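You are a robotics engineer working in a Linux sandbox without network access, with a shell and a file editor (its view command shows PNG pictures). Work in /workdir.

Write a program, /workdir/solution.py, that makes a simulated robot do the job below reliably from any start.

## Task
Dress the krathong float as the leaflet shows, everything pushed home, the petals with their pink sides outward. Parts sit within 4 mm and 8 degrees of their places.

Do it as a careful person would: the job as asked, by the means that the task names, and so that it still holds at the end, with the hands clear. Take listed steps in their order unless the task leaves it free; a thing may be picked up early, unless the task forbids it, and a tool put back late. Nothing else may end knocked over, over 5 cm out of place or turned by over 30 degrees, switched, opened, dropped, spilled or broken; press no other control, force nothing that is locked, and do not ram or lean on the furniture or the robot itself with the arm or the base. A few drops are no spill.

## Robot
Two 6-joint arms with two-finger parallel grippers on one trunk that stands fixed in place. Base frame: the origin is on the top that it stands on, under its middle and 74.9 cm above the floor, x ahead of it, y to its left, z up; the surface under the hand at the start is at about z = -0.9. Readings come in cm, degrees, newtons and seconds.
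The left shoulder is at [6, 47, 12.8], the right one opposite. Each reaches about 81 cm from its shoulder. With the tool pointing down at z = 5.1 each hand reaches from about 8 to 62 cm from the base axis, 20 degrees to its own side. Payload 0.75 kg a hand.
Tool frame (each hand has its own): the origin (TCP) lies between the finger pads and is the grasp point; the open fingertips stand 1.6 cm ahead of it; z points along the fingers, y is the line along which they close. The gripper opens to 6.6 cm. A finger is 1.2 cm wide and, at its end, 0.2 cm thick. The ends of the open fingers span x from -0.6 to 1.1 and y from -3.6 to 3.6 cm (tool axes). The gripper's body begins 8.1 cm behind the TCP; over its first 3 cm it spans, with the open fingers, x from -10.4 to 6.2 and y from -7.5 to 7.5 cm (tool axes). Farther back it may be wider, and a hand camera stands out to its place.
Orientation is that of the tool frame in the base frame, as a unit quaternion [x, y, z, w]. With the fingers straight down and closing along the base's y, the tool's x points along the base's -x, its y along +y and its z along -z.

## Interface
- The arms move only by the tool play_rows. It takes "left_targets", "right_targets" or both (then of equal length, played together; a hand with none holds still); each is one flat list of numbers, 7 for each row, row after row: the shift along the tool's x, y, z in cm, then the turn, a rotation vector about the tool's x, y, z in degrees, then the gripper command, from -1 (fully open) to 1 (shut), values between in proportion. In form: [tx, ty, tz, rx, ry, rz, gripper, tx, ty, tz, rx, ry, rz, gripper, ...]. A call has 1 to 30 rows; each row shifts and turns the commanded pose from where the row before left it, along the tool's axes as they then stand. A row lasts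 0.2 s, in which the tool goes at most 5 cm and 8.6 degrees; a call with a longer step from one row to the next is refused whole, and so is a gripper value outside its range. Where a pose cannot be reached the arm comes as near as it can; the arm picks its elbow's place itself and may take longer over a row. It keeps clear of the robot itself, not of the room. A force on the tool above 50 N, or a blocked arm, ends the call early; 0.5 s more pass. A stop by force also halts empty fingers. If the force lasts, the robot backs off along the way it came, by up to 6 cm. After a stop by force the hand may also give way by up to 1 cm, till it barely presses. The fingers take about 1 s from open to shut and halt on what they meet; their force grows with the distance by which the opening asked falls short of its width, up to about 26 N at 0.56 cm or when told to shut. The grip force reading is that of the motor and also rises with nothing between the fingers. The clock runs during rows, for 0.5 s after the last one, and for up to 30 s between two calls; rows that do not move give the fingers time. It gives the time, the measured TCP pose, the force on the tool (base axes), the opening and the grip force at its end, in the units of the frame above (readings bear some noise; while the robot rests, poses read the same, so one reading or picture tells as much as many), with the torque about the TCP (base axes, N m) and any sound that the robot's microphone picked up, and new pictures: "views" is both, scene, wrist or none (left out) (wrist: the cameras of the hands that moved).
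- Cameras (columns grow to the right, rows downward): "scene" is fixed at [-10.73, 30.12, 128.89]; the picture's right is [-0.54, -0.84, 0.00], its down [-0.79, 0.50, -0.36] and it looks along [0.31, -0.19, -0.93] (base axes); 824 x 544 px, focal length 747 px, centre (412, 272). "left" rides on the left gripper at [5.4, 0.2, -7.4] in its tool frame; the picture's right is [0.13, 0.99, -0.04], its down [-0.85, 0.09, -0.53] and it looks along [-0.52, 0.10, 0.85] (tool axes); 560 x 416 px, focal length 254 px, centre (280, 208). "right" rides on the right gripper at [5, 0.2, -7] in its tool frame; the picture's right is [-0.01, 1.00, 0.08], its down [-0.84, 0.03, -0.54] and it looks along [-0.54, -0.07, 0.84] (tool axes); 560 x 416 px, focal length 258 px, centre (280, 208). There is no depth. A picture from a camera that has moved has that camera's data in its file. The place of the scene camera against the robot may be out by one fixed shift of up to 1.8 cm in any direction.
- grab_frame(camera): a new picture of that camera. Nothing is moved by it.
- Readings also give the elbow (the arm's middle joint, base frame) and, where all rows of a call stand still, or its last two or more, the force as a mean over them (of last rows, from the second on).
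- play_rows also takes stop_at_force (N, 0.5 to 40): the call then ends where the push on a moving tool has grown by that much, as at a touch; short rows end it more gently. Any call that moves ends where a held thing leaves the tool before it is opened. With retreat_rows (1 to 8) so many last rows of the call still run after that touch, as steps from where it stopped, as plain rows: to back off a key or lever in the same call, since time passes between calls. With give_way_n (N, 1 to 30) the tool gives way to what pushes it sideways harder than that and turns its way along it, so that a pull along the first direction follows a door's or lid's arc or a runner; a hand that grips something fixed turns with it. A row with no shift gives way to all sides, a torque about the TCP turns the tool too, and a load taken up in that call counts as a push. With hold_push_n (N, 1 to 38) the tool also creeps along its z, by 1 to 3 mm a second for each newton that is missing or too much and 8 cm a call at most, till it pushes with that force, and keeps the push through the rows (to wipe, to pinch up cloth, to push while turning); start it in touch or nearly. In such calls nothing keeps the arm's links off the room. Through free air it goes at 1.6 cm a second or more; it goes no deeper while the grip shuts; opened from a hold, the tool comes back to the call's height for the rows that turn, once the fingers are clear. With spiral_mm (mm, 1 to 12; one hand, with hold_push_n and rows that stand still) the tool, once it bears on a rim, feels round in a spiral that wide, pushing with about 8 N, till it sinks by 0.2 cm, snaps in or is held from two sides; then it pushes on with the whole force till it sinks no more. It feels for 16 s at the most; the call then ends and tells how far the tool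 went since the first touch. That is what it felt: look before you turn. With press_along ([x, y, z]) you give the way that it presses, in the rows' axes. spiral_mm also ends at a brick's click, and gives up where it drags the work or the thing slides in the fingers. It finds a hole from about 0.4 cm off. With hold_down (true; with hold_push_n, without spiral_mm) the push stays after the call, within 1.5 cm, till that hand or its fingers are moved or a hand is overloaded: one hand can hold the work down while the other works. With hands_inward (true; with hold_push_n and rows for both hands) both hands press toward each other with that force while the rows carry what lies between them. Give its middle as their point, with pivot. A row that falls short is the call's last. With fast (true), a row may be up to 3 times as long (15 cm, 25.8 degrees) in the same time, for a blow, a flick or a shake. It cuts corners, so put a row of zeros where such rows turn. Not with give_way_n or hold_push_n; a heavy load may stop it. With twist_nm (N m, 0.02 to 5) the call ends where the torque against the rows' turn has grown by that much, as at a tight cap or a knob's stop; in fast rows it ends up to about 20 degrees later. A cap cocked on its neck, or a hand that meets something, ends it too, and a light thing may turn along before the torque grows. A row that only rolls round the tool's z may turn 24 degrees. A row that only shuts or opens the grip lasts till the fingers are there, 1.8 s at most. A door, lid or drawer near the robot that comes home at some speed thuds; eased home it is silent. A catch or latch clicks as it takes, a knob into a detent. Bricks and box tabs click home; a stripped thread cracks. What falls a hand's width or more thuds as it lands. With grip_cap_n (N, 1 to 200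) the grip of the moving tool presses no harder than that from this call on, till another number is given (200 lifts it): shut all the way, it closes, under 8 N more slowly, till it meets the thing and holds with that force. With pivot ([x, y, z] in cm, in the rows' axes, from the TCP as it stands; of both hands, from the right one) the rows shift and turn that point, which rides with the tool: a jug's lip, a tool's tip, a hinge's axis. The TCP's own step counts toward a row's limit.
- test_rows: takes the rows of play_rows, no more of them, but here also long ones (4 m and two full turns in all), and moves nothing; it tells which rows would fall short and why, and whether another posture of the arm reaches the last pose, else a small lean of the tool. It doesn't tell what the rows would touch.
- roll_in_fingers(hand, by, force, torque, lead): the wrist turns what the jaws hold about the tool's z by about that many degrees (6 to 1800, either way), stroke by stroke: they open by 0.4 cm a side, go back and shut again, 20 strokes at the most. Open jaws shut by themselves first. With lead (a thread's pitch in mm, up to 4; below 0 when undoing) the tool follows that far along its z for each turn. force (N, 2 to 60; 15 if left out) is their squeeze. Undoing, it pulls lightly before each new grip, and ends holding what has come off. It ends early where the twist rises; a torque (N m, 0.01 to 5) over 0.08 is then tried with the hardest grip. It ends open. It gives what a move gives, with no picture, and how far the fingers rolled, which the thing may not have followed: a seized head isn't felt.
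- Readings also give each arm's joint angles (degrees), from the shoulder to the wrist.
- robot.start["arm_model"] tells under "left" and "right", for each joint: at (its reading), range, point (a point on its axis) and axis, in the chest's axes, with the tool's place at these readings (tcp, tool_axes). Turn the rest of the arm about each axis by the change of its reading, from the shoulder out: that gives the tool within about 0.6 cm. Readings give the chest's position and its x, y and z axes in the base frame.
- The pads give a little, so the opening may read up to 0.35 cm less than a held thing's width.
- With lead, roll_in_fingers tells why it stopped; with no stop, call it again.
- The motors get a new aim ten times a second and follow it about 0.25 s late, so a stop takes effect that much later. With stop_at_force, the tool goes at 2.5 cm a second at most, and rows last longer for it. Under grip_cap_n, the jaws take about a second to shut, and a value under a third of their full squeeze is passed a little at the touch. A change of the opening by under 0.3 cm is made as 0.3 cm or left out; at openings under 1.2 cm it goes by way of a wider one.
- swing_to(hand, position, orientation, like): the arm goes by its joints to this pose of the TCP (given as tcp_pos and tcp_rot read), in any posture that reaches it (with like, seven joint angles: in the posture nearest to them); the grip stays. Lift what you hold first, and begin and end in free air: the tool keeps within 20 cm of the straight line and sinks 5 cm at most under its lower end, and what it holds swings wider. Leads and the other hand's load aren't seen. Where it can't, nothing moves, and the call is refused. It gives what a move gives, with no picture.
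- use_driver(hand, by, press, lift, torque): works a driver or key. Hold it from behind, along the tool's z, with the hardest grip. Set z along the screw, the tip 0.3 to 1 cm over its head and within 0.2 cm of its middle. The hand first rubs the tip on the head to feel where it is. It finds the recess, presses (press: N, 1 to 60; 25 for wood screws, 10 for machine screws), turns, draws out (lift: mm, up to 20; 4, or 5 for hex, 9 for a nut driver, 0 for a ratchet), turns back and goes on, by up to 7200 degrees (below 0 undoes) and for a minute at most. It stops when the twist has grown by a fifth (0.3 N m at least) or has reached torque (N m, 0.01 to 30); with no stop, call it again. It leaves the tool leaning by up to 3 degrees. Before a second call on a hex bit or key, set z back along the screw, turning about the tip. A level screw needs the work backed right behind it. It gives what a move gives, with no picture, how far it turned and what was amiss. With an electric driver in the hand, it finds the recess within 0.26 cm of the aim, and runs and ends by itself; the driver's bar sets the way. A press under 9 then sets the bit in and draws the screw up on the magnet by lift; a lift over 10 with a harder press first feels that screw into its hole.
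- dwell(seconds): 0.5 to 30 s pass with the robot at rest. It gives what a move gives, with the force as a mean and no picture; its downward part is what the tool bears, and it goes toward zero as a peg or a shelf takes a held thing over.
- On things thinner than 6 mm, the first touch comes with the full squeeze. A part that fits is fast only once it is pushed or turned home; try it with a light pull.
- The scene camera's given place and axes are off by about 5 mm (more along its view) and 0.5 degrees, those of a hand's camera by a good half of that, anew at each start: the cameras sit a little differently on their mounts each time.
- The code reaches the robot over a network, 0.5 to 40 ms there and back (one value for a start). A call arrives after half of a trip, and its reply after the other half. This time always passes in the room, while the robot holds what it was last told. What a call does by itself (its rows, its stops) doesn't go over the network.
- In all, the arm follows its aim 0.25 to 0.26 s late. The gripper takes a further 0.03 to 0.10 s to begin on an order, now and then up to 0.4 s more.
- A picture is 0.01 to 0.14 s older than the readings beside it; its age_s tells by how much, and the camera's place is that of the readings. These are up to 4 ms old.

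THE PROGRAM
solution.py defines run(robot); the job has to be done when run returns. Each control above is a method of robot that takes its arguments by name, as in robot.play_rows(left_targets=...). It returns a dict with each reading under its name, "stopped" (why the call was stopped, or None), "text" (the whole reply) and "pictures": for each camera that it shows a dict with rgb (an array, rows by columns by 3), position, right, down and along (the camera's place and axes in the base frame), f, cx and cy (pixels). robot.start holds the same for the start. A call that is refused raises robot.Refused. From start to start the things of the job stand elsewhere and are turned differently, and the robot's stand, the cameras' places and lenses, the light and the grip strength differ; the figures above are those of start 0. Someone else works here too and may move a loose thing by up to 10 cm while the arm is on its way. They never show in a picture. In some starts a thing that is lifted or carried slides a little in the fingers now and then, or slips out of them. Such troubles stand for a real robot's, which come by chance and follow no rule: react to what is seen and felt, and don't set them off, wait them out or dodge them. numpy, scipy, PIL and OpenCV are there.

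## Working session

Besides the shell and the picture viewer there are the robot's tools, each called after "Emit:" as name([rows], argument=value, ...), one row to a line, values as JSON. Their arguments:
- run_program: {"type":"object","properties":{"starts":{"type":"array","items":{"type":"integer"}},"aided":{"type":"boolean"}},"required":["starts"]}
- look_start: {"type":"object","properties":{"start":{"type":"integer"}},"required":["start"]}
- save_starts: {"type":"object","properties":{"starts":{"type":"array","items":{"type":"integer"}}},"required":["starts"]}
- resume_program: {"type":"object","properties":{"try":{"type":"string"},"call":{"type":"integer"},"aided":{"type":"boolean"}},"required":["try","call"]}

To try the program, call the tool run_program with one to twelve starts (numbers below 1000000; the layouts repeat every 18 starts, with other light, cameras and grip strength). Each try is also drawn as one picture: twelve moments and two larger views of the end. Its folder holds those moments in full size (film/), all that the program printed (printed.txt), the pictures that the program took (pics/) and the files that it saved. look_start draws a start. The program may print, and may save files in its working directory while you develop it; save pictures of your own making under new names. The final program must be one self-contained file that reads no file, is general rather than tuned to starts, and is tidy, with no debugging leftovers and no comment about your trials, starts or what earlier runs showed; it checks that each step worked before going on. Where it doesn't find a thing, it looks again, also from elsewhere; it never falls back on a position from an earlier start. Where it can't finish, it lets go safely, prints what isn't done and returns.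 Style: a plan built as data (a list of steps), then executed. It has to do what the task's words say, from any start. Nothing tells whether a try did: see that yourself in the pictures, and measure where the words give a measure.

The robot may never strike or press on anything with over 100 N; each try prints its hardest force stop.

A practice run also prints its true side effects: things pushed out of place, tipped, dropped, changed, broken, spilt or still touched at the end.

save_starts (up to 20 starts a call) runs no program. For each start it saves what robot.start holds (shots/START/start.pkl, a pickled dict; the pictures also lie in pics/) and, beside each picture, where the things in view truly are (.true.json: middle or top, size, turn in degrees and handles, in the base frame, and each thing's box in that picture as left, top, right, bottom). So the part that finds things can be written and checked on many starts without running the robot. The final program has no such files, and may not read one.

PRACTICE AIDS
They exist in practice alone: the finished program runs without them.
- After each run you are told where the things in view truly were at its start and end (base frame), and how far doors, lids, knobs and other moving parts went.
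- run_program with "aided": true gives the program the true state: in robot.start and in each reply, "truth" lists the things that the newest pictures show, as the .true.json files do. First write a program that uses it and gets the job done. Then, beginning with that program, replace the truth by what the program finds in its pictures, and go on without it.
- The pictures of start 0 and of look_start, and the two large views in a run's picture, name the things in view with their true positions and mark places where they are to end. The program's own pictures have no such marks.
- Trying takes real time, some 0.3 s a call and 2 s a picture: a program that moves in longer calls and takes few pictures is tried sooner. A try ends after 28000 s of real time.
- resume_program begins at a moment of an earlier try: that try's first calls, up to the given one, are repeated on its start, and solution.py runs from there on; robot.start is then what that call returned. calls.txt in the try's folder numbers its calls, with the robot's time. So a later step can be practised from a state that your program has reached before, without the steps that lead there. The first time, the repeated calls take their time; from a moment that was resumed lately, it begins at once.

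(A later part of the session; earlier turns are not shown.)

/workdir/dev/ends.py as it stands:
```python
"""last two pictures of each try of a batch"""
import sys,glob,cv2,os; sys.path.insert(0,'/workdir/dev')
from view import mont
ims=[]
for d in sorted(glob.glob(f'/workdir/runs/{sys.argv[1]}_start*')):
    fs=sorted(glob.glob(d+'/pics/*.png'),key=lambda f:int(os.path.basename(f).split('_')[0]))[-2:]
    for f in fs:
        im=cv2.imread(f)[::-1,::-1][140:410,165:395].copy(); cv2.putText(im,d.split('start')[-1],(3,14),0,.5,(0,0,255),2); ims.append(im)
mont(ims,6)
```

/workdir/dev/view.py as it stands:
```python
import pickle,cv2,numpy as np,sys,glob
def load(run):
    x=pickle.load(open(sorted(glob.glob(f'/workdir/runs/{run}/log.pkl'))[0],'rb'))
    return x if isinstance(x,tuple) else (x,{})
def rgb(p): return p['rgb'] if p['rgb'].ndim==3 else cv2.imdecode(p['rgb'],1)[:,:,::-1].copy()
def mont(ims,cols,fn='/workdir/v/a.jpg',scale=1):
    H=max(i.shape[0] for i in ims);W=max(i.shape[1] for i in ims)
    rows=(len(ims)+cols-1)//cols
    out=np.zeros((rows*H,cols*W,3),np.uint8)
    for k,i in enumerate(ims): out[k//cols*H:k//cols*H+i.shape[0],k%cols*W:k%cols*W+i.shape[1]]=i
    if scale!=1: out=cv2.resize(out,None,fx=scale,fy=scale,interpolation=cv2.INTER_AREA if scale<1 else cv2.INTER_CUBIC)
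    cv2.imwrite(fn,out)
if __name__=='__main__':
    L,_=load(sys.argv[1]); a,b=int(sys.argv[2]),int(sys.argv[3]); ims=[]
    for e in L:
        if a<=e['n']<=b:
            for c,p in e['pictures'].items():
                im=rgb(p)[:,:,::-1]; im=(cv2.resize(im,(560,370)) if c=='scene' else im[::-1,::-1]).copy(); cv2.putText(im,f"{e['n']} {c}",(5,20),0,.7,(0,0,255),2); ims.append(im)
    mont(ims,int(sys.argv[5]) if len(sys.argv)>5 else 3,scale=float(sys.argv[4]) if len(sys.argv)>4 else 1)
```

```bash
cd /workdir && ls runs | tail -30; grep -n "" runs/036_start3015/trace.txt | awk -F: '{print}' | grep -n -E "SUNK|MISS|TROUBLE|gauge|hover|entered" | cut -c1-200 | tail -80
```

```text
036_start143287
036_start15
036_start20411
036_start298764
036_start3015
036_start334921
036_start407733
036_start589106
036_start66150
036_start713580
036_start801467
036_start876543
F_start0_
F_start10_
F_start11_
F_start12_
F_start13_
F_start14_
F_start15_
F_start16_
F_start17_
F_start1_
F_start2_
F_start3_
F_start4_
F_start5_
F_start6_
F_start7_
F_start8_
F_start9_
353:353:433 709 entered [0.39 0.31 0.  ] [  4.97   0.43 155.  ]
358:358:437 712 SUNK petal 5 1 1.74
381:381:461 745 STEP gauge
382:382:468 759 gauge petal [1.97 0.58 6.79] [-0.12 -0.51 -0.05] [ 5.26 -0.22 -2.44] [0.52 0.53] 0.77 1
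384:384:473 771 hover [ 0.02  0.   -0.01] [0.58 0.52] 0.77
395:395:482 778 entered [ 0.04 -0.16 -0.2 ] [  1.8    0.55 157.  ]
399:399:485 780 SUNK petal 7 0 1.8
417:417:504 804 STEP gauge
418:418:513 826 gauge petal [ 1.92 -0.32  6.7 ] [-0.13  0.74 -0.27] [-8.62  1.64  5.7 ] [0.43 0.69] 0.77 2.5
420:420:517 835 hover [-0.03 -0.16 -0.  ] [0.39 0.69] 0.77
440:440:537 851 entered [0.54 0.15 0.02] [ 10.73   0.34 176.  ]
446:446:542 855 SUNK petal 4 0 1.73
465:465:562 880 STEP gauge
466:466:567 891 gauge petal [ 2.14 -0.37  6.64] [ 0.09  0.75 -0.24] [-8.48  1.87  5.2 ] [0.43 0.69] 0.77 2.5
468:468:572 902 hover [-0.01  0.03 -0.03] [0.35 0.67] 0.77
479:479:581 909 entered [ 0.5  -0.44  0.07] [  6.41   0.39 156.  ]
485:485:586 913 SUNK petal 5 0 1.73
503:503:606 940 STEP gauge
504:504:612 956 gauge petal [2.1  0.55 6.68] [ 0.03 -0.47 -0.24] [ 4.74  0.44 -1.9 ] [0.47 0.73] 0.77 1
506:506:616 965 hover [-0.2  -0.29 -0.02] [0.51 0.72] 0.77
507:507:621 973 gauge petal [2.11 0.49 6.68] [ 0.01 -0.07 -0.  ] [ 0.61 -0.06  0.24] [0.44 0.73] 0.77 1
508:508:625 982 hover [-0.19 -0.25 -0.04] [0.51 0.71] 0.77
509:509:630 990 gauge petal [2.12 0.47 6.65] [ 0.01 -0.01 -0.03] [ 0.11  0.11 -0.23] [0.45 0.74] 0.77 1
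510:510:634 998 hover [-0.22 -0.23 -0.02] [0.5  0.71] 0.77
511:511:639 1006 gauge petal [2.12 0.47 6.68] [0.01 0.   0.04] [ 0.21 -0.33 -0.1 ] [0.45 0.74] 0.77 1
512:512:643 1015 hover [-0.18 -0.23 -0.04] [0.52 0.72] 0.77
513:513:648 1023 gauge petal [2.11 0.44 6.68] [-0.01 -0.04 -0.  ] [ 0.17 -0.29 -0.15] [0.46 0.73] 0.77 1
514:514:652 1032 hover [-0.2  -0.2  -0.04] [0.52 0.72] 0.77
515:515:657 1040 gauge petal [2.11 0.49 6.68] [0.   0.05 0.  ] [-0.34  0.43  0.08] [0.48 0.73] 0.77 1
516:516:662 1050 hover [-0.18 -0.24 -0.04] [0.51 0.69] 0.77
517:517:667 1058 gauge petal [2.11 0.49 6.69] [-0.   -0.    0.01] [-0.   -0.12  0.1 ] [0.48 0.74] 0.77 1
518:518:671 1067 hover [-0.19 -0.24 -0.04] [0.52 0.72] 0.77
519:519:676 1075 gauge petal [2.13 0.46 6.69] [ 0.03 -0.03  0.  ] [ 0.19  0.14 -0.18] [0.49 0.73] 0.77 1
520:520:680 1084 hover [-0.13 -0.19 -0.02] [0.51 0.72] 0.77
521:521:685 1092 gauge petal [2.1  0.42 6.66] [-0.03 -0.04 -0.03] [ 0.39 -0.31  0.15] [0.46 0.74] 0.77 1
522:522:685 1092 TROUBLE the petal won't go home
548:548:692 1112 STEP gauge
549:549:697 1132 gauge petal [2.1  0.45 6.67] [-0.01  0.03  0.01] [-0.15  0.01 -0.1 ] [0.41 0.74] 0.77 1
551:551:701 1141 hover [-0.17 -0.21 -0.02] [0.46 0.73] 0.77
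552:552:706 1150 gauge petal [2.08 0.46 6.67] [-0.02  0.   -0.01] [-0.13  0.26  0.13] [0.45 0.74] 0.77 1
553:553:710 1158 hover [-0.19 -0.22 -0.02] [0.48 0.72] 0.77
554:554:715 1167 gauge petal [2.1  0.44 6.67] [ 0.02 -0.02  0.  ] [ 0.23  0.1  -0.12] [0.47 0.73] 0.77 1
555:555:719 1176 hover [-0.2  -0.2  -0.01] [0.47 0.71] 0.77
556:556:724 1185 gauge petal [2.09 0.45 6.67] [-0.02  0.02  0.  ] [-0.19 -0.09  0.18] [0.45 0.74] 0.77 1
557:557:728 1194 hover [-0.14 -0.2  -0.02] [0.48 0.73] 0.77
558:558:733 1203 gauge petal [2.09 0.46 6.7 ] [-0.    0.01  0.02] [-0.03  0.22 -0.03] [0.47 0.73] 0.77 1
559:559:737 1211 hover [-0.17 -0.22 -0.01] [0.48 0.72] 0.77
560:560:742 1220 gauge petal [2.09 0.47 6.66] [ 0.    0.01 -0.04] [-0.21 -0.28 -0.08] [0.49 0.74] 0.77 1
561:561:746 1229 hover [-0.2  -0.24 -0.  ] [0.47 0.72] 0.77
562:562:751 1238 gauge petal [2.09 0.41 6.69] [ 0.   -0.07  0.04] [ 0.58 -0.63  0.01] [0.44 0.73] 0.77 1
563:563:755 1247 hover [-0.17 -0.17 -0.02] [0.48 0.71] 0.77
564:564:760 1256 gauge petal [1.9  0.25 6.69] [-0.19 -0.16 -0.01] [ 1.74 -1.98  0.71] [0.52 0.73] 0.77 2.5
565:565:764 1265 hover [ 0.02 -0.01 -0.01] [0.49 0.7 ] 0.77
577:577:774 1273 entered [-0.05 -0.33 -0.08] [  3.25   0.44 133.  ]
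584:584:780 1277 MISS petal 2 7 2.61
595:595:790 1285 TROUBLE the petal gave way
621:621:799 1306 STEP gauge
622:622:804 1328 gauge petal [1.94 0.23 6.61] [ 0.03 -0.01 -0.07] [ 0.09  1.35 -0.14] [0.46 0.72] 0.77 1
624:624:808 1336 hover [-0.01 -0.    0.01] [0.52 0.71] 0.77
634:634:815 1342 MISS petal 3 0 -0.16
644:644:829 1357 gauge petal [1.94 0.25 6.64] [0.01 0.02 0.02] [-0.44 -0.12  0.2 ] [0.46 0.72] 0.77 1
645:645:833 1365 hover [-0.02 -0.01  0.01] [0.52 0.71] 0.77
659:659:846 1377 MISS petal 3 1 -0.18
667:667:858 1390 gauge petal [1.92 0.23 6.64] [-0.01 -0.01 -0.  ] [ 0.09 -0.54  0.13] [0.49 0.72] 0.77 1
668:668:862 1399 hover [-0.01  0.01  0.01] [0.51 0.71] 0.77
695:695:892 1424 MISS petal 3 2 -0.18
703:703:904 1438 gauge petal [1.93 0.24 6.66] [0.01 0.   0.02] [-0.11 -0.13  0.25] [0.48 0.73] 0.77 1
704:704:908 1446 hover [-0. -0. -0.] [0.52 0.72] 0.77
716:716:918 1454 entered [-0.03 -0.28 -0.09] [  3.99   0.5  153.  ]
722:722:923 1458 MISS petal 3 3 2.57
733:733:933 1465 TROUBLE the petal gave way
759:759:941 1486 STEP gauge
760:760:946 1507 gauge petal [1.94 0.23 6.66] [ 0.02 -0.01  0.  ] [0.05 0.56 0.24] [0.48 0.72] 0.77 1
762:762:950 1516 hover [0.02 0.01 0.01] [0.44 0.72] 0.77
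778:778:965 1529 MISS petal 2 0 -0.13
787:787:978 1544 gauge petal [1.91 0.24 6.66] [-0.04  0.   -0.  ] [-0.1  -0.52  0.16] [0.5  0.71] 0.77 1
788:788:982 1553 hover [ 0.01 -0.01  0.  ] [0.47 0.71] 0.77
811:811:1005 1572 entered [-0.11 -0.59 -0.16] [  5.28   0.44 143.  ]
815:815:1008 1574 MISS petal 2 1 2.54
826:826:1018 1582 TROUBLE the petal gave way
```

```bash
cd /workdir && python dev/ends.py 036; cat dev/s13.py; cat src/55_plan.py
```

```text
"""binding part way"""
import re,glob,sys,numpy as np
def vecs(l): return [np.array(v.split(),float) for v in re.findall(r'\[([^\]]*)\]',l)]
for f in sorted(sum([glob.glob(f'/workdir/runs/{r}_start*/trace.txt') for r in sys.argv[1:]],[])):
    L=open(f).read().splitlines(); seq=None
    for i,l in enumerate(L):
        w=l.split()
        if len(w)<4: continue
        if w[2]=='shift': seq=[]
        elif seq is not None and w[2]=='creep': v=vecs(l); seq.append((-v[0][2],v[1][2]))
        elif w[2] in('SUNK','MISS') and seq:
            if any(.27<d<1.35 and F>8.5 for d,F in seq): print(f.split('/')[-2],w[0],w[2],w[3][0]+w[4],' '.join('%.2f/%.0f'%s for s in seq if s[0]>-.15))
            seq=None

# ---------------------------------------------------------------- planning

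HOVER, BACK = 2.5, 7.0  # how far over a hole a part waits, and how far behind a grip the hand looks at it


@dataclass
class Step:
    action: str  # a method of Job
    args: tuple = ()


@dataclass(eq=False)
class Grasp:
    """One way for a hand to hold a part where it stands, or is to stand."""
    arm: Arm
    part: Part
    tool: np.ndarray  # in the part's frame
    drawback: float
    rooms: dict  # the room that other parts leave the hand
    hiders: set  # the parts that hide its foot from the hand's camera

    def cost(self, present):
        room = min((room for part, room in self.rooms.items() if part in present), default=np.inf)
        return self.drawback + tightness(room) + 1.5 * bool(self.hiders & present)


class Knack:
    """Learns from hits and misses how far one hand's aim is off, in the plane of its pads and across it."""

    SHIFTS = np.array(list(itertools.product(np.linspace(-0.35, 0.35, 15), repeat=2)))
    USUAL = (1 + np.sum((SHIFTS / [0.24, 0.17]) ** 2, axis=1)) ** -3
    CATCH = 0.92 * np.exp(-(cdist(SHIFTS, SHIFTS) / 0.14) ** 2)  # the chance of a hit, by shift and error

    def __init__(self):
        self.odds = self.USUAL

    @property
    def best(self):
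        return np.argmax(self.CATCH @ self.odds)

    def correct(self, goal):
        along = unit(goal[:3, 0] * [1, 1, 0])
        return pose(self.SHIFTS[self.best] @ [along, np.cross(along, UP)]) @ goal

    def learn(self, hit, depth):
        """A tip that meets the float early or late is off along the cameras' view, which tells the way to aim."""
        odds = self.odds * (self.CATCH[self.best] if hit else 1 - self.CATCH[self.best])
        if depth < 0.35:
            odds *= np.exp(-((self.SHIFTS[:, 0] + depth + 0.03) / 0.2) ** 2) + 0.05
        self.odds = odds / odds.sum() + (0.6 if hit else 0.03) * self.USUAL / self.USUAL.sum()


class Planner:
    """Works out which hand takes which part to which hole, how, and in what order."""

    def __init__(self, room, arms, failures=()):
        self.room, self.arms, self.failures = room, arms, failures
        self.held = {Part(arm.kind, arm.tool @ arm.hold): arm for arm in arms if arm.kind}
        self.places = room.parts + [Part(room.kinds[name], room.seat(hole), hole)
                                    for hole, name in enumerate(HOLE_KINDS) if hole not in room.seated()]
        self.points = np.vstack([place.skin for place in self.places])
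        self.firsts = np.cumsum([0] + [len(place.kind.skin) for place in self.places[:-1]])
        self.grasps = lru_cache(None)(self.grasps)

    def plan(self):
        steps = [Step("press_home", (part,)) for part in self.room.parts if part.proud]
        present = frozenset([*self.room.parts, *self.held])
        for name in ORDER:
            present, moves = self.stage(self.room.kinds[name], present)
            for take, put in moves:
                steps += [] if take.part in self.held else [Step("pick", (take,))]
                steps += [Step("gauge", (put.arm,)), Step("insert", (put,)), Step("release", (put,))]
        return steps

    def stage(self, kind, present):
        """The easiest moves that fill a kind's holes; a part may rest in one hole on its way to the other hand."""
        seats = frozenset(place for place in self.places if place.kind is kind and place.hole is not None)
        queue, seen, count = [(0.0, 0, present, [])], set(), itertools.count(1)
        while queue:
            cost, _, present, moves = heapq.heappop(queue)
            if seats <= present:
                trace("stage", kind.name, cost, [(t.arm.hand[0], t.part.hole, p.part.hole, round(p.tool[2, 3], 1), round(np.arccos(-p.tool[2, 2]) / DEG)) for t, p in moves])  #D
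                return present, moves
            if seats & present in seen:
                continue
            seen.add(seats & present)
            sources = [place for place in [*self.held, *self.places] if place in present and place.kind is kind]
            for source in sources[:1] if sources and sources[0] in self.held else sources:
                rest = present - {source}
                takes = self.cheapest(source, rest)
                for seat in sorted(seats - present, key=lambda place: place.hole):
                    puts = self.cheapest(seat, rest)
                    pairs = [(takes[key][0] + put_cost, takes[key][1], put)
                             for key, (put_cost, put) in puts.items() if key in takes]
                    if pairs:
                        more, take, put = min(pairs, key=lambda pair: pair[0])
                        heapq.heappush(queue, (cost + more + 1, next(count), rest | {seat}, moves + [(take, put)]))
        raise Trouble("there is no way to set every %s" % kind.name)

    def cheapest(self, place, present):
        """For each hand and grip, the cost of the best grasp at a place, and that grasp."""
        best = {}
        for key, grasp in self.grasps(place):
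            cost = grasp.cost(present)
            if cost < best.get(key, (np.inf,))[0]:
                best[key] = cost, grasp
        return best

    def grasps(self, place):
        if place in self.held:
            arm = self.held[place]
            return [((arm, "as held"), Grasp(arm, place, inv(arm.hold), 0.0, {}, set()))]
        found = []
        for arm in self.arms:
            grips = dict(enumerate(place.kind.grips))
            if arm.kind is place.kind:
                grips["as held"] = inv(arm.hold), 0.0
            for key, (grip, drawback) in grips.items():
                facing = arm.chain.heading(place.pose[:3, 3]) - yaw_of(place.pose @ grip) + np.pi
                for spin in facing + np.arange(-100, 101, 20) * DEG if place.kind.round else [0.0]:
                    grasp = self.grasp(arm, place, flat_pose(0, 0, 0, spin) @ grip, drawback, key == "as held")
                    found += [((arm, key), grasp)] if grasp else []
        return found

    def grasp(self, arm, place, tool, drawback, no_choice):
        """A grasp with the room that it has on the way in and out, or None where it can't be made."""
        kind, chain, T = place.kind, arm.chain, place.pose @ tool
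        stops = [(backed(T, way), kind.opening) for way in (0, 1.5, 3, 5, BACK)]
        stops += [(raised(T, way), kind.thickness) for way in (2, 4.5, 7.5)]
        q = chain.inverse(T)
        if q is None or any(chain.inverse(stops[i][0]) is None for i in (4, 7)):
            return None
        room = min(room_to_walls(*stop, self.room.walls()) for stop in stops) + 0.5 * no_choice
        if room < 0.3:
            return None
        rooms = np.minimum.reduceat(np.min([room_to_points(*stop, self.points) for stop in stops], axis=0), self.firsts)
        foot = apply(place.pose, ring(0.3, 4) + UP * self.room.depth)
        camera = raised(T, self.room.depth + HOVER) @ arm.lens
        eye, (_, down, ahead) = camera[:3, 3], apply(inv(camera), foot.mean(0))
        out_of_view = abs(down) / ahead - arm.field + 0.09
        drawback += (1 + 5 * out_of_view) * (place.hole is not None and out_of_view > 0)
        drawback += sum(np.less(gap(T, failure), (1.0, 0.3)).all() for failure in self.failures)
        hiders = {other for other in self.places if other is not place and gap(other.pose, place.pose)[0] < 13
                  and any(solid.hit(apply(inv(other.pose), eye), apply(inv(other.pose), foot)).min() < 1
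                          for solid in other.kind.solids[:2])}
        return Grasp(arm, place, tool, drawback + strain(chain, q) + tightness(room),
                     {other: room for other, room in zip(self.places, rooms) if other is not place and room < 2.5},
                     hiders)
```

View /workdir/v/a.jpg

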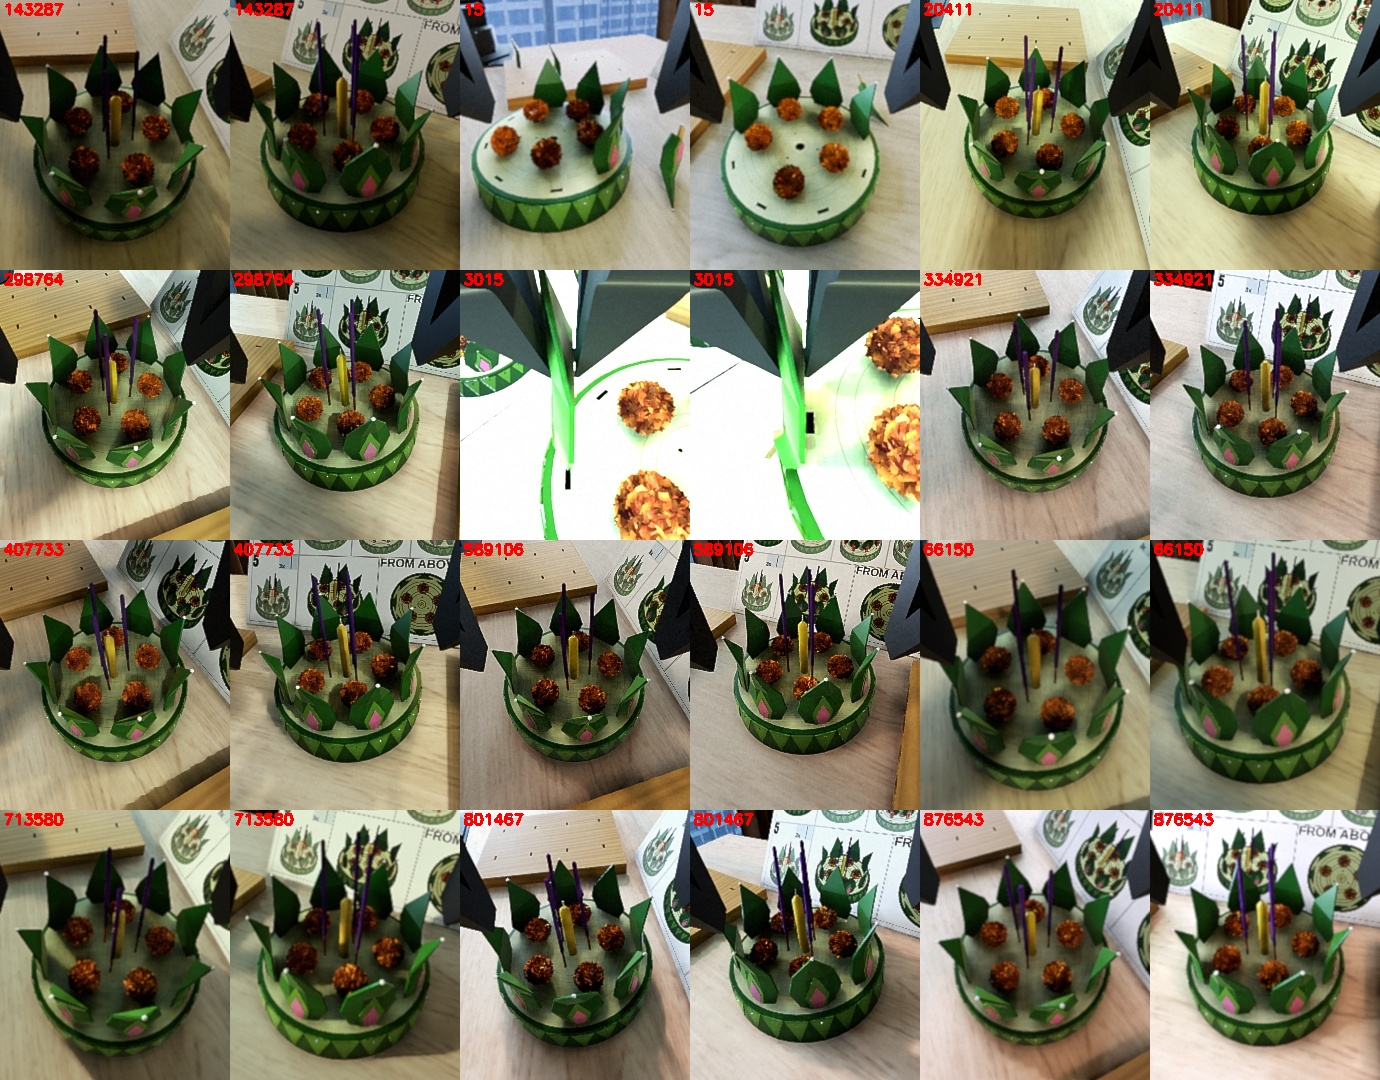

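```bash
cd /workdir && sed -n '565,596p;704,733p;800,826p' runs/036_start3015/trace.txt | cut -c1-160
```

```text
764 1265 hover [ 0.02 -0.01 -0.01] [0.49 0.7 ] 0.77
764 1265 register [15  0  2 16 14  1  8] [-0.55 -0.1  -0.03 -0.19  0.    0.44] 0.81
764 1265 shift [0. 0.]
765 1266 creep -0.61 [0.15 0.04 2.09] [ 2.6 -2.9  3.6] 0.77
766 1267 creep -0.58 [0.02 0.13 1.19] [ 4.1 -2.6  3.4] 0.77
767 1268 creep -0.42 [ 0.06 -0.04  1.04] [ 2.7 -2.2  4.4] 0.77
768 1268 creep -0.35 [ 0.02 -0.02  0.67] [ 1.6 -1.9  4.2] 0.77
769 1269 creep -0.32 [-0.05  0.02  0.22] [ 3.1 -3.5  3.1] 0.77
770 1270 creep -0.35 [ 0.03 -0.07  0.2 ] [ 1.9 -2.4  4.2] 0.77
771 1270 creep -0.35 [-0.2  -0.22 -0.2 ] [-0.3  1.4  3.2] 0.77
772 1271 creep -0.35 [-0.04  0.04 -0.55] [ 2.1 -2.1  3.7] 0.77
773 1272 creep -0.35 [ 0.07  0.06 -1.02] [ 2.  -2.3  4.6] 0.77
774 1273 entered [-0.05 -0.33 -0.08] [  3.25   0.44 133.  ]
775 1274 creep -0.35 [ 0.02 -0.04 -1.28] [ 2.3 -1.8  3.6] 0.77
776 1274 creep -0.35 [-0.03  0.03 -1.76] [ 1.8 -2.3  2.9] 0.77
777 1275 creep -0.35 [ 0.02 -0.   -1.92] [ 2.3 -1.   5. ] 0.77
778 1276 creep -0.29 [ 0.    0.01 -2.34] [-7.2  8.   0.2] 0.77
779 1277 creep -0.35 [ 0.02  0.01 -2.48] [ 1.5 -2.   5.7] 0.77
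780 1277 creep -0.2 [ 0.05 -0.03 -2.61] [ 0.8 -0.4  5.7] 0.77
780 1277 MISS petal 2 7 2.61
781 1278 creep 0.21 [-0.    0.   -0.02] [-4.4  5.1  2.1] 0.77
782 1279 creep 0.65 [-0.15  0.17  0.08] [-7.3 10.9 -0.2] 0.77
783 1280 creep 0.65 [-0.15  0.14  0.58] [-9.2 10.4 -1.2] 0.77
784 1280 creep 0.65 [ 0.02 -0.04  1.48] [-10.5  12.   -2.8] 0.77
785 1281 creep 0.65 [-0.07  0.06  1.69] [-8.8  9.9 -3. ] 0.77
786 1282 creep 0.65 [-0.07  0.05  2.17] [-7.7  9.6 -2.8] 0.77
787 1282 creep 0.65 [-0.09 -0.03  2.56] [-8.1  8.3 -2.4] 0.77
788 1283 creep 0.65 [-0.06  0.02  2.72] [-0.4  1.6 -1.7] 0.77
789 1284 creep 0.65 [-0.12  0.05  3.11] [-3.9  5.9 -3.7] 0.77
790 1285 creep 0.65 [-0.1  -0.04  3.61] [ 4.7 -5.2  0.7] 0.77
790 1285 TROUBLE the petal gave way
790 1285 STEP wake
908 1446 hover [-0. -0. -0.] [0.52 0.72] 0.77
908 1446 register [16 15  0  3 14  8  2] [ 0.1   0.09 -0.15 -0.15 -0.15  0.28] 1.02
908 1446 shift [0.15 0.1 ]
909 1447 creep -0.61 [ 0.02 -0.11  2.15] [ 1.1 -1.4  3.9] 0.77
910 1448 creep -0.6 [-0.04 -0.04  1.56] [ 0.7 -0.9  4.2] 0.77
911 1449 creep -0.61 [-0.01 -0.06  1.02] [ 1.6 -1.5  3.6] 0.77
912 1450 creep -0.34 [-0.05  0.03  0.63] [ 0.4 -1.6  4.9] 0.77
913 1450 creep -0.28 [-0.   -0.04  0.28] [ 0.5 -0.2  3.3] 0.77
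914 1451 creep -0.35 [ 0.07 -0.17  0.2 ] [ 2.1 -3.3  7. ] 0.77
915 1452 creep -0.15 [-0.09  0.05 -0.27] [ 1.2 -3.1  4.2] 0.77
916 1453 creep -0.35 [-0.1   0.04 -0.5 ] [ 1.2 -1.8  4. ] 0.77
917 1453 creep -0.35 [ 0.05  0.04 -0.83] [ 0.1 -1.4  3.5] 0.77
918 1454 entered [-0.03 -0.28 -0.09] [  3.99   0.5  153.  ]
919 1455 creep -0.35 [ 0.02 -0.06 -1.15] [ 0.8 -2.   4. ] 0.77
920 1456 creep -0.35 [ 0.04  0.05 -1.47] [ 1.3 -2.4  4.1] 0.77
921 1456 creep -0.35 [ 0.07  0.   -1.89] [ 0.2 -1.7  4.5] 0.77
922 1457 creep -0.35 [ 0.03  0.1  -2.23] [ 1.8 -2.2  4.8] 0.77
923 1458 creep -0.35 [ 0.08 -0.01 -2.57] [0.1 0.9 5.3] 0.77
923 1458 MISS petal 3 3 2.57
924 1459 creep 0.19 [ 0.01 -0.03  0.  ] [-1.8  3.2  2.7] 0.77
925 1459 creep 0.65 [-0.13  0.24  0.07] [-4.7  7.7  0.2] 0.77
926 1460 creep 0.65 [-0.11  0.3   0.5 ] [-5.3  8.2 -2. ] 0.77
927 1461 creep 0.65 [-0.08  0.16  0.91] [-5.1  8.3 -2.9] 0.77
928 1462 creep 0.65 [-0.09  0.14  1.28] [-3.9  5.3 -3.4] 0.77
929 1462 creep 0.65 [-0.   -0.04  1.72] [-2.7  4.3 -3.6] 0.77
930 1463 creep 0.65 [-0.04 -0.05  2.1 ] [ 4.1 -5.5 -1. ] 0.77
931 1464 creep 0.65 [-0.09 -0.2   2.36] [ 4.3 -5.3 -2.7] 0.77
932 1465 creep 0.65 [-0.22  0.09  2.8 ] [ 1.9 -1.8 -3.5] 0.77
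933 1465 creep 0.65 [-0.13  0.04  3.47] [-0.6  0.1 -4.6] 0.77
933 1465 TROUBLE the petal gave way
994 1563 creep -0.2 [-0.01 -0.02  0.34] [  8.6 -10.1   2.6] 0.77
995 1564 creep -0.35 [ 0.01 -0.04  0.15] [ 10.6 -11.    4.9] 0.77
996 1565 creep -0.3 [-0.   -0.09  0.14] [ 9.2 -9.9  6.3] 0.77
997 1566 creep -0.15 [-0.12 -0.01  0.11] [-3.8  3.9 -3.2] 0.77
998 1566 creep -0.35 [-0.11  0.06  0.11] [-1.9  2.3  0.7] 0.77
999 1567 creep -0.35 [ 0.01 -0.05  0.15] [-1.1  1.8  1.6] 0.77
1000 1568 creep -0.35 [ 0.18 -0.23  0.17] [-1.1  0.1  3.2] 0.77
1001 1569 creep -0.35 [ 0.17 -0.19  0.17] [ 3.  -1.9  6.3] 0.77
1002 1569 creep -0.15 [-0.32 -0.02 -0.18] [-8.1  6.9  0.6] 0.77
1003 1570 creep -0.35 [-0.41 -0.05 -0.42] [-5.6  7.1  0.7] 0.77
1004 1571 creep -0.35 [ 0.17  0.54 -1.47] [-8.4 10.9 -1. ] 0.77
1005 1572 entered [-0.11 -0.59 -0.16] [  5.28   0.44 143.  ]
1006 1573 creep -0.35 [ 0.19 -0.12 -1.63] [-2.4  3.   2.9] 0.77
1007 1573 creep -0.35 [ 0.18 -0.13 -2.1 ] [ 4.1 -4.2  5.6] 0.77
1008 1574 creep -0.21 [ 0.09  0.01 -2.54] [ 5.  -5.4  4.1] 0.77
1008 1574 MISS petal 2 1 2.54
1009 1575 creep 0.11 [-0.01  0.01 -0.02] [ 3.2 -3.3  3.6] 0.77
1010 1576 creep 0.65 [-0.16  0.18  0.07] [-4.   6.1 -1.4] 0.77
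1011 1576 creep 0.65 [-0.08  0.12  0.75] [-5.8  8.2 -3. ] 0.77
1012 1577 creep 0.65 [-0.09  0.13  1.22] [-6.4  7.2 -3.2] 0.77
1013 1578 creep 0.65 [-0.01  0.04  1.65] [-4.5  6.2 -2.9] 0.77
1014 1579 creep 0.65 [-0.01 -0.01  2.21] [-4.8  5.4 -3.8] 0.77
1015 1579 creep 0.65 [-0.01  0.01  2.38] [-2.5  3.7 -4.5] 0.77
1016 1580 creep 0.65 [-0.07  0.12  2.67] [-0.8  1.7 -4.4] 0.77
1017 1581 creep 0.65 [-0.06  0.05  3.18] [-1.3  1.2 -5.1] 0.77
1018 1582 creep 0.65 [-0.07  0.02  3.72] [ 0.4 -0.6 -5.5] 0.77
1018 1582 TROUBLE the petal gave way
```

```bash
cd /workdir && python dev/s13.py 033 036 032 026; grep -h "SUNK petal" runs/036_*/trace.txt | awk '{print $NF}' | sort -n | uniq -c | awk '{printf "%s:%s ", $2, $1}'
```

```text
033_start512750 228 MISS m12 0.18/3 0.63/2 0.99/2 1.09/4 1.15/10
033_start678921 993 MISS p3 0.15/1 0.13/5 0.56/4 0.65/9 0.74/15 0.76/13 0.78/17 0.83/17 0.85/22
036_start15 890 MISS p5 0.09/3 0.30/6 0.36/7 0.42/11
036_start713580 938 SUNK p2 -0.12/2 0.04/-2 0.03/2 0.45/5 0.74/7 0.81/9 1.03/6 1.10/-0 1.13/10 1.61/5 1.78/6 1.83/3 1.89/11
1.71:1 1.72:1 1.73:4 1.74:4 1.75:1 1.76:4 1.77:5 1.78:2 1.79:10 1.8:4 1.81:5 1.82:9 1.83:5 1.84:6 1.85:4 1.86:8 1.87:5 1.88:9 1.89:5 1.9:5 1.91:3 1.92:3 1.93:5 1.94:5 1.95:1 1.96:1 1.97:1 1.99:1 2.0:1 
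```

```bash
cd /workdir && cat dev/kk.py; cat dev/off.py | head -80; python dev/kk.py runs/036_start3015:764,774,908,918,982,1005
```

```text
"""python dev/kk.py RUNDIR:n,n ..."""
exec(open('/workdir/dev/off.py').read())
N=dict(orange='marigold',green='petal',yellow='candle',purple='incense'); ims=[]
for spec in sys.argv[1:]:
    name,ns=spec.split(':'); lg=Log(name); ns=list(map(int,ns.split(',')))
    for t,shots,tint,T,floor in lg.ex['kept']:
        if any(n in ns for n,h in shots):
          for n,h in shots: ims.append(draw(lg.shot(n,h),Kind(N[tint],lg.L[n]['state']['s']).solids,T,size=330,pad=30,floor=floor,txt=f'{name[-3:]} {n} {t} {h}'))
mont(ims,5)
import sys,glob,time; sys.path.insert(0,'/workdir/dev')
from view import *
for _f in sorted(glob.glob('/workdir/src/*.py')): exec(compile(open(_f).read(),_f,'exec'))
np.set_printoptions(suppress=True, precision=2, linewidth=200)
def trace(*a): print(*[round(float(x),2) if isinstance(x,(float,np.floating)) else x for x in a])
G={}
def keep(*a,**k): pass
class Fake:
    def __init__(s,start): s.start=start
def dec(e):
    e=dict(e); e['pictures']={c:dict(p,rgb=rgb(p)) for c,p in e['pictures'].items()}; return e
class Log:
    def __init__(s,run):
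        s.L,s.ex=load(run); s.arms={h:Arm(Fake(dec(s.L[0])),h) for h in HANDS}
        for h in HANDS:
            e=s.ex['errors'][h]
            if len(e)==13: x=np.zeros(49); x[:42:7]=e[:6]; x[42:]=e[6:]; e=x
            s.arms[h].assume(e); s.arms[h].partner=s.arms[OTHER[h]]
    def arm(s,n,h): a=s.arms[h]; a.note(s.L[n]); return a
    def shot(s,n,h=None):
        h=h or [c for c in s.L[n]['pictures'] if c!='scene'][0]; s.arm(n,OTHER[h]); return Shot(s.arm(n,h),dec(s.L[n])['pictures'][h])
def draw(sh,solids,T,size=360,pad=14,floor=-99,txt='',blinds=()):
    px=sh.project(apply(T,np.vstack([s.corners for s in solids]))); px=np.clip(px,0,[559,415]); c=(px.max(0)+px.min(0))/2; r=int((px.max(0)-px.min(0)).max()/2+pad); c=c.round()
    im=cv2.getRectSubPix(sh.rgb,(2*r+1,2*r+1),tuple(map(float,c))); k=size/(2*r+1); im=cv2.resize(im,(size,size),interpolation=cv2.INTER_CUBIC)
    im=(255*(im/max(im.max(),1))**.75).astype(np.uint8)[:,:,::-1].copy()
    o=Outline(sh,solids,T,floor,blinds)
    if o.count:
        for p in (sh.project(apply(T,o.points))-c+r+.5)*k-.5: cv2.circle(im,tuple((p*16).astype(int).tolist()),16,(0,0,255) if solids[0].tint=='green' else (255,255,0),-1,cv2.LINE_AA,4)
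    im=im[::-1,::-1].copy(); cv2.putText(im,txt,(3,14),0,.45,(255,255,255),1); return im
def rebuild(lg,n):
    """the room and arms as they were at call n"""
    L=lg.L; st=[e for e in L[:n+1] if 'state' in e][-1]['state']; room=Room(st['top'],st['s'])
    ns=[e['n'] for e in L if e.get('state',{}).get('step')=='survey'][:8]; shots=[lg.shot(m) for m in ns]
    first=[lg.shot(e['n']) for e in L if e.get('state',{}).get('step')=='learn_arms']
    if 'fixtures' in st: room.fixtures={k:Solid(c) for k,c in st['fixtures'].items()}
    else: room.fixtures['ahead']=find_leaflet(shots[:4]+first,room); room.fixtures.update(find_racks(shots,room))
    room.parts=[Part(room.kinds[k],P,h) for k,P,h in st['parts']]
    for h in HANDS:
        a=lg.arm(n,h); k,a.hold=st['holds'][h]; a.kind=k and room.kinds[k]
    return room,list(lg.arms.values())Traceback (most recent call last):
  File "/workdir/dev/kk.py", line 5, in <module>
    name,ns=spec.split(':'); lg=Log(name); ns=list(map(int,ns.split(',')))
                                ~~~^^^^^^
  File "<string>", line 14, in __init__
  File "/workdir/dev/view.py", line 3, in load
    x=pickle.load(open(sorted(glob.glob(f'/workdir/runs/{run}/log.pkl'))[0],'rb'))
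                       ~~~~~~~~~~~~~~~~~~~~~~~~~~~~~~~~~~~~~~~~~~~~~~~~~^^^
IndexError: list index out of range
```

```bash
cd /workdir && python dev/kk.py 036_start3015:764,774,908,918,982,1005,433,482,537,581
```

```text
(no output)
```

View /workdir/v/a.jpg

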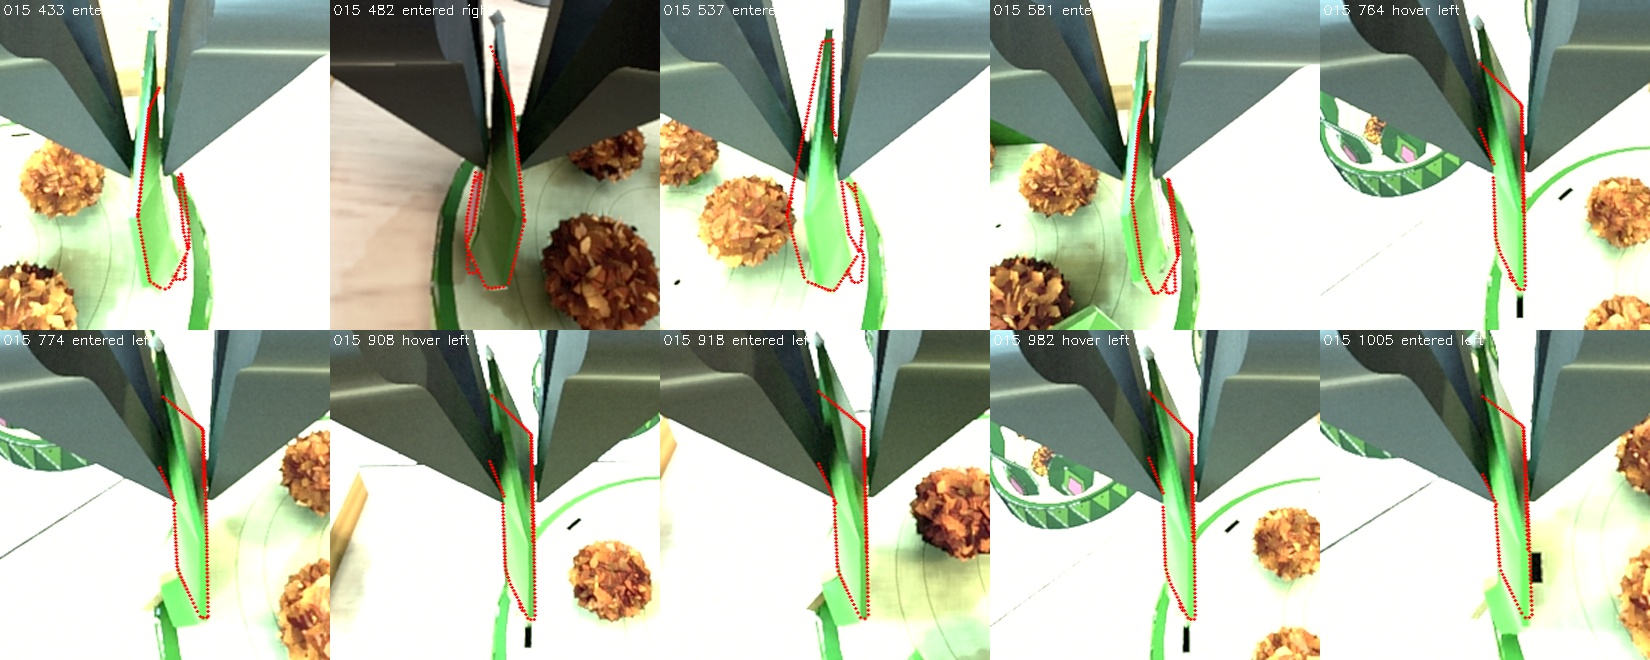

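```bash
cd /workdir && awk '$1>=872 && $1<=935' runs/036_start15/trace.txt | cut -c1-170; python dev/s13.py 016 017 018 023 026 032 033 036; cat src/50_find.py | sed -n '1,400p' | grep -n "def "
```

```text
876 1347 gauge petal [ 3.   -0.76  6.57] [-0.04  0.28  0.01] [-3.21 -2.14  5.38] [0.48 0.68] 0.74 1
876 1347 STEP insert
881 1360 hover [ 0.05  0.09 -0.01] [0.43 0.68] 0.74
881 1360 register [ 0  5 14 16] [ 0.04  0.36  0.26 -0.02  0.   -0.11] 0.19
881 1360 shift [0. 0.]
882 1361 creep -0.61 [ 0.02 -0.1   2.27] [ 1.6 -3.4  3.7] 0.74
883 1361 creep -0.64 [0.01 0.09 1.43] [ 1.8 -4.9  4.7] 0.74
884 1362 creep -0.54 [ 0.05 -0.05  1.11] [ 0.6 -1.8  3.3] 0.74
885 1363 creep -0.38 [-0.04  0.04  0.78] [ 1.2 -3.8  3.7] 0.74
886 1364 creep -0.43 [0.02 0.01 0.28] [ 0.7 -3.5  3.7] 0.74
887 1364 creep -0.35 [ 0.    0.04 -0.09] [ 0.7 -3.   3.3] 0.74
888 1365 creep -0.35 [ 0.08 -0.03 -0.3 ] [ 2.4 -2.3  6.1] 0.74
889 1366 creep -0.15 [ 0.09 -0.02 -0.36] [ 3.3 -2.9  6.8] 0.74
890 1366 creep -0.15 [ 0.16 -0.05 -0.42] [ 3.4 -4.  11.1] 0.74
890 1366 MISS petal 5 0 0.42
891 1367 creep 0.57 [ 0.03 -0.   -0.03] [0.2 0.8 5.3] 0.74
892 1368 creep 0.19 [-0.24  0.11 -0.03] [-4.3  8.3 -0.5] 0.74
893 1369 creep 0.65 [-0.17  0.36  0.  ] [-7.2 14.5 -5.1] 0.74
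894 1369 creep 0.65 [-0.08  0.19  0.48] [-7.7 15.2 -5.3] 0.74
895 1370 creep 0.65 [0.05 0.04 1.26] [-6.4 15.2 -6.3] 0.74
901 1383 gauge petal [ 2.98 -0.9   6.63] [-0.05 -0.19  0.06] [ 3.67 -1.22 -3.48] [0.47 0.65] 0.74 1
905 1394 hover [ 0.14  0.13 -0.01] [0.5  0.66] 0.74
905 1394 TROUBLE the float is not where it was
905 1394 STEP wake
907 1396 STEP inspect_float
913 1414 locate [30.41  2.35  2.96] 37.0 4.51 0.4
913 1414 seated candle 0 False [-0.13 -0.14 -0.15] 4.79 0.24
913 1414 seated petal 1 True [-0.02  0.09 -0.09] 4.04 0.75
913 1414 seated petal 2 True [-0.08  0.18  0.11] 2.2 0.73
913 1414 seated petal 3 False [-0.54  0.51  0.38] 5.41 0.26
913 1414 seated petal 4 False [0.19 0.13 0.15] 1.7 0.14
913 1414 seated petal 5 False [-0.22 -0.37 -0.07] 10.23 0.18
913 1414 seated petal 6 True [-0.16  0.02  0.02] 4.29 0.14
913 1414 seated petal 7 True [ 0.28 -0.15  0.26] 2.98 0.49
913 1414 seated petal 8 True [ 0.04  0.07 -0.05] 2.65 0.64
913 1414 seated marigold 9 True [ 0.08  0.06 -0.07] 0.77 0.63
913 1414 seated marigold 10 True [0.06 0.11 0.01] 1.0 0.6
913 1414 seated marigold 11 True [0.07 0.02 0.04] 0.89 0.21
913 1414 seated marigold 12 True [-0.2   0.21  0.39] 3.54 0.67
913 1414 seated marigold 13 True [0.01 0.02 0.09] 0.59 0.58
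913 1414 seated incense 14 False [ 0.23  0.03 -0.07] 6.75 0.2
913 1414 seated incense 15 False [0.1  0.01 0.09] 3.48 0.22
913 1414 seated incense 16 False [-0.18 -0.07 -0.04] 2.62 0.17
913 1414 STEP choose_stations
913 1414 station left 1.93 [17.41  8.35  8.25]
913 1414 station right 1.63 [17.41 -3.65 11.25]
913 1414 STEP draw_float
917 1426 creep -0.61 [0.06 0.01 3.65] [0.5 2.7 4.2] 2.96
918 1427 creep -0.61 [0.05 0.02 3.05] [0.9 2.1 3.9] 2.96
919 1427 creep -0.61 [0.04 0.01 2.43] [1.9 1.7 3.7] 2.96
920 1428 creep -0.61 [ 0.03 -0.    1.77] [0.6 2.5 4.3] 2.96
921 1429 creep -0.59 [ 0.01 -0.04  1.2 ] [1.3 1.5 3.5] 2.96
922 1429 creep -0.6 [0.06 0.02 0.59] [1.3 1.4 3.7] 2.96
923 1430 creep -0.59 [ 0.03 -0.01  0.17] [ 1.2  1.7 11.8] 2.96
923 1430 laid right 12 0 0 [ 0.03 -0.01  0.17] [ 1.2  1.7 11.8]
926 1436 creep 0.65 [-0.04 -0.12 -0.  ] [-0.3 -0.6 -1.1] 2.96
927 1437 creep 0.65 [-0.17 -0.32  0.1 ] [-0.8 -1.6 -5.3] 2.96
928 1438 creep 0.65 [-0.08 -0.17  0.52] [ 0.6  1.8 -3.9] 2.96
929 1438 creep 0.65 [-0.01 -0.07  0.93] [ 0.  -1.1 -5.5] 2.96
930 1439 creep 0.65 [0.03 0.06 1.77] [ 2.9  4.  -3.9] 2.96
931 1440 creep 0.65 [-0.03 -0.06  2.3 ] [ 1.4  0.  -5.1] 2.96
932 1441 creep 0.65 [-0.01 -0.01  2.94] [ 0.2 -0.2 -5.4] 2.96
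933 1441 creep 0.65 [-0.02 -0.04  3.61] [ 0.2  1.1 -5.7] 2.96
933 1441 STEP wake
935 1443 STEP inspect_float
017_start370 409 SUNK p5 -0.08/4 0.10/4 0.55/2 0.82/5 0.91/7 1.01/10 1.07/12 1.14/11 1.24/12 1.28/13 1.79/13 1.79/15 1.80/19
017_start372 874 MISS p3 0.08/4 0.40/5 0.52/7 0.60/14 0.67/13 0.69/14 0.73/19
017_start372 896 MISS p3 -0.06/4 0.29/5 0.45/9
017_start372 946 SUNK p3 0.05/6 0.34/6 0.54/8 0.70/10 0.76/12 1.64/4 1.91/8 1.91/12
017_start374 1034 MISS i14 -0.07/3 0.15/6 0.75/9
018_start540 317 MISS m12 0.11/3 0.55/4 0.78/4 1.21/3 1.26/12
018_start545 1046 MISS i16 0.08/4 0.42/5 0.66/7 0.67/10
018_start548 960 SUNK p4 0.04/3 0.43/6 0.54/10 0.61/11 0.64/16 0.66/14 1.77/10 1.76/11 1.78/13 1.78/18
018_start551 525 SUNK p5 -0.00/4 0.23/6 0.43/5 0.63/6 0.77/8 1.13/10 1.52/8 1.70/10 1.89/13 1.93/17
018_start556 432 SUNK p5 0.03/4 0.09/8 0.52/5 0.64/8 0.71/11 0.80/13 0.87/11 1.89/9 1.90/11 1.90/14
018_start557 1048 MISS i16 0.04/-4 0.08/-1 0.43/2 0.51/3 0.99/4 1.14/6 1.14/9
023_start1020 659 SUNK p7 -0.08/5 0.30/5 0.68/4 0.99/4 1.19/6 1.33/9 1.44/11 1.60/13 1.62/21
023_start1041 633 SUNK p6 -0.03/4 0.39/4 0.68/6 0.74/11 0.78/14 1.66/4 1.83/8 1.85/15
023_start1053 586 SUNK p5 -0.04/4 -0.05/7 0.54/4 0.93/5 1.05/8 1.19/8 1.34/9 1.50/11 1.60/12 1.71/17
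023_start1056 437 SUNK p7 0.05/4 0.37/5 0.52/7 0.74/10 0.93/12 1.74/5 1.88/8 1.89/14
033_start512750 228 MISS m12 0.18/3 0.63/2 0.99/2 1.09/4 1.15/10
033_start678921 993 MISS p3 0.15/1 0.13/5 0.56/4 0.65/9 0.74/15 0.76/13 0.78/17 0.83/17 0.85/22
036_start15 890 MISS p5 0.09/3 0.30/6 0.36/7 0.42/11
036_start713580 938 SUNK p2 -0.12/2 0.04/-2 0.03/2 0.45/5 0.74/7 0.81/9 1.03/6 1.10/-0 1.13/10 1.61/5 1.78/6 1.83/3 1.89/11
8:def mean_match(matches, least=9):
14:def grid(z):
19:def find_racks(shots, room):
43:def colour_bumps(shot, piece):
54:def colour_votes(shots, kind, places, blinds):
69:def standing_parts(shots, room, racks, kind, known):
76:    def free(points):
99:def float_in_place(shot, room, blinds):
106:def seated_parts(shots, room):
121:def sits_proud(shots, room, part):
130:def locate_float(shots, room):
151:def find_leaflet(shots, room):
```

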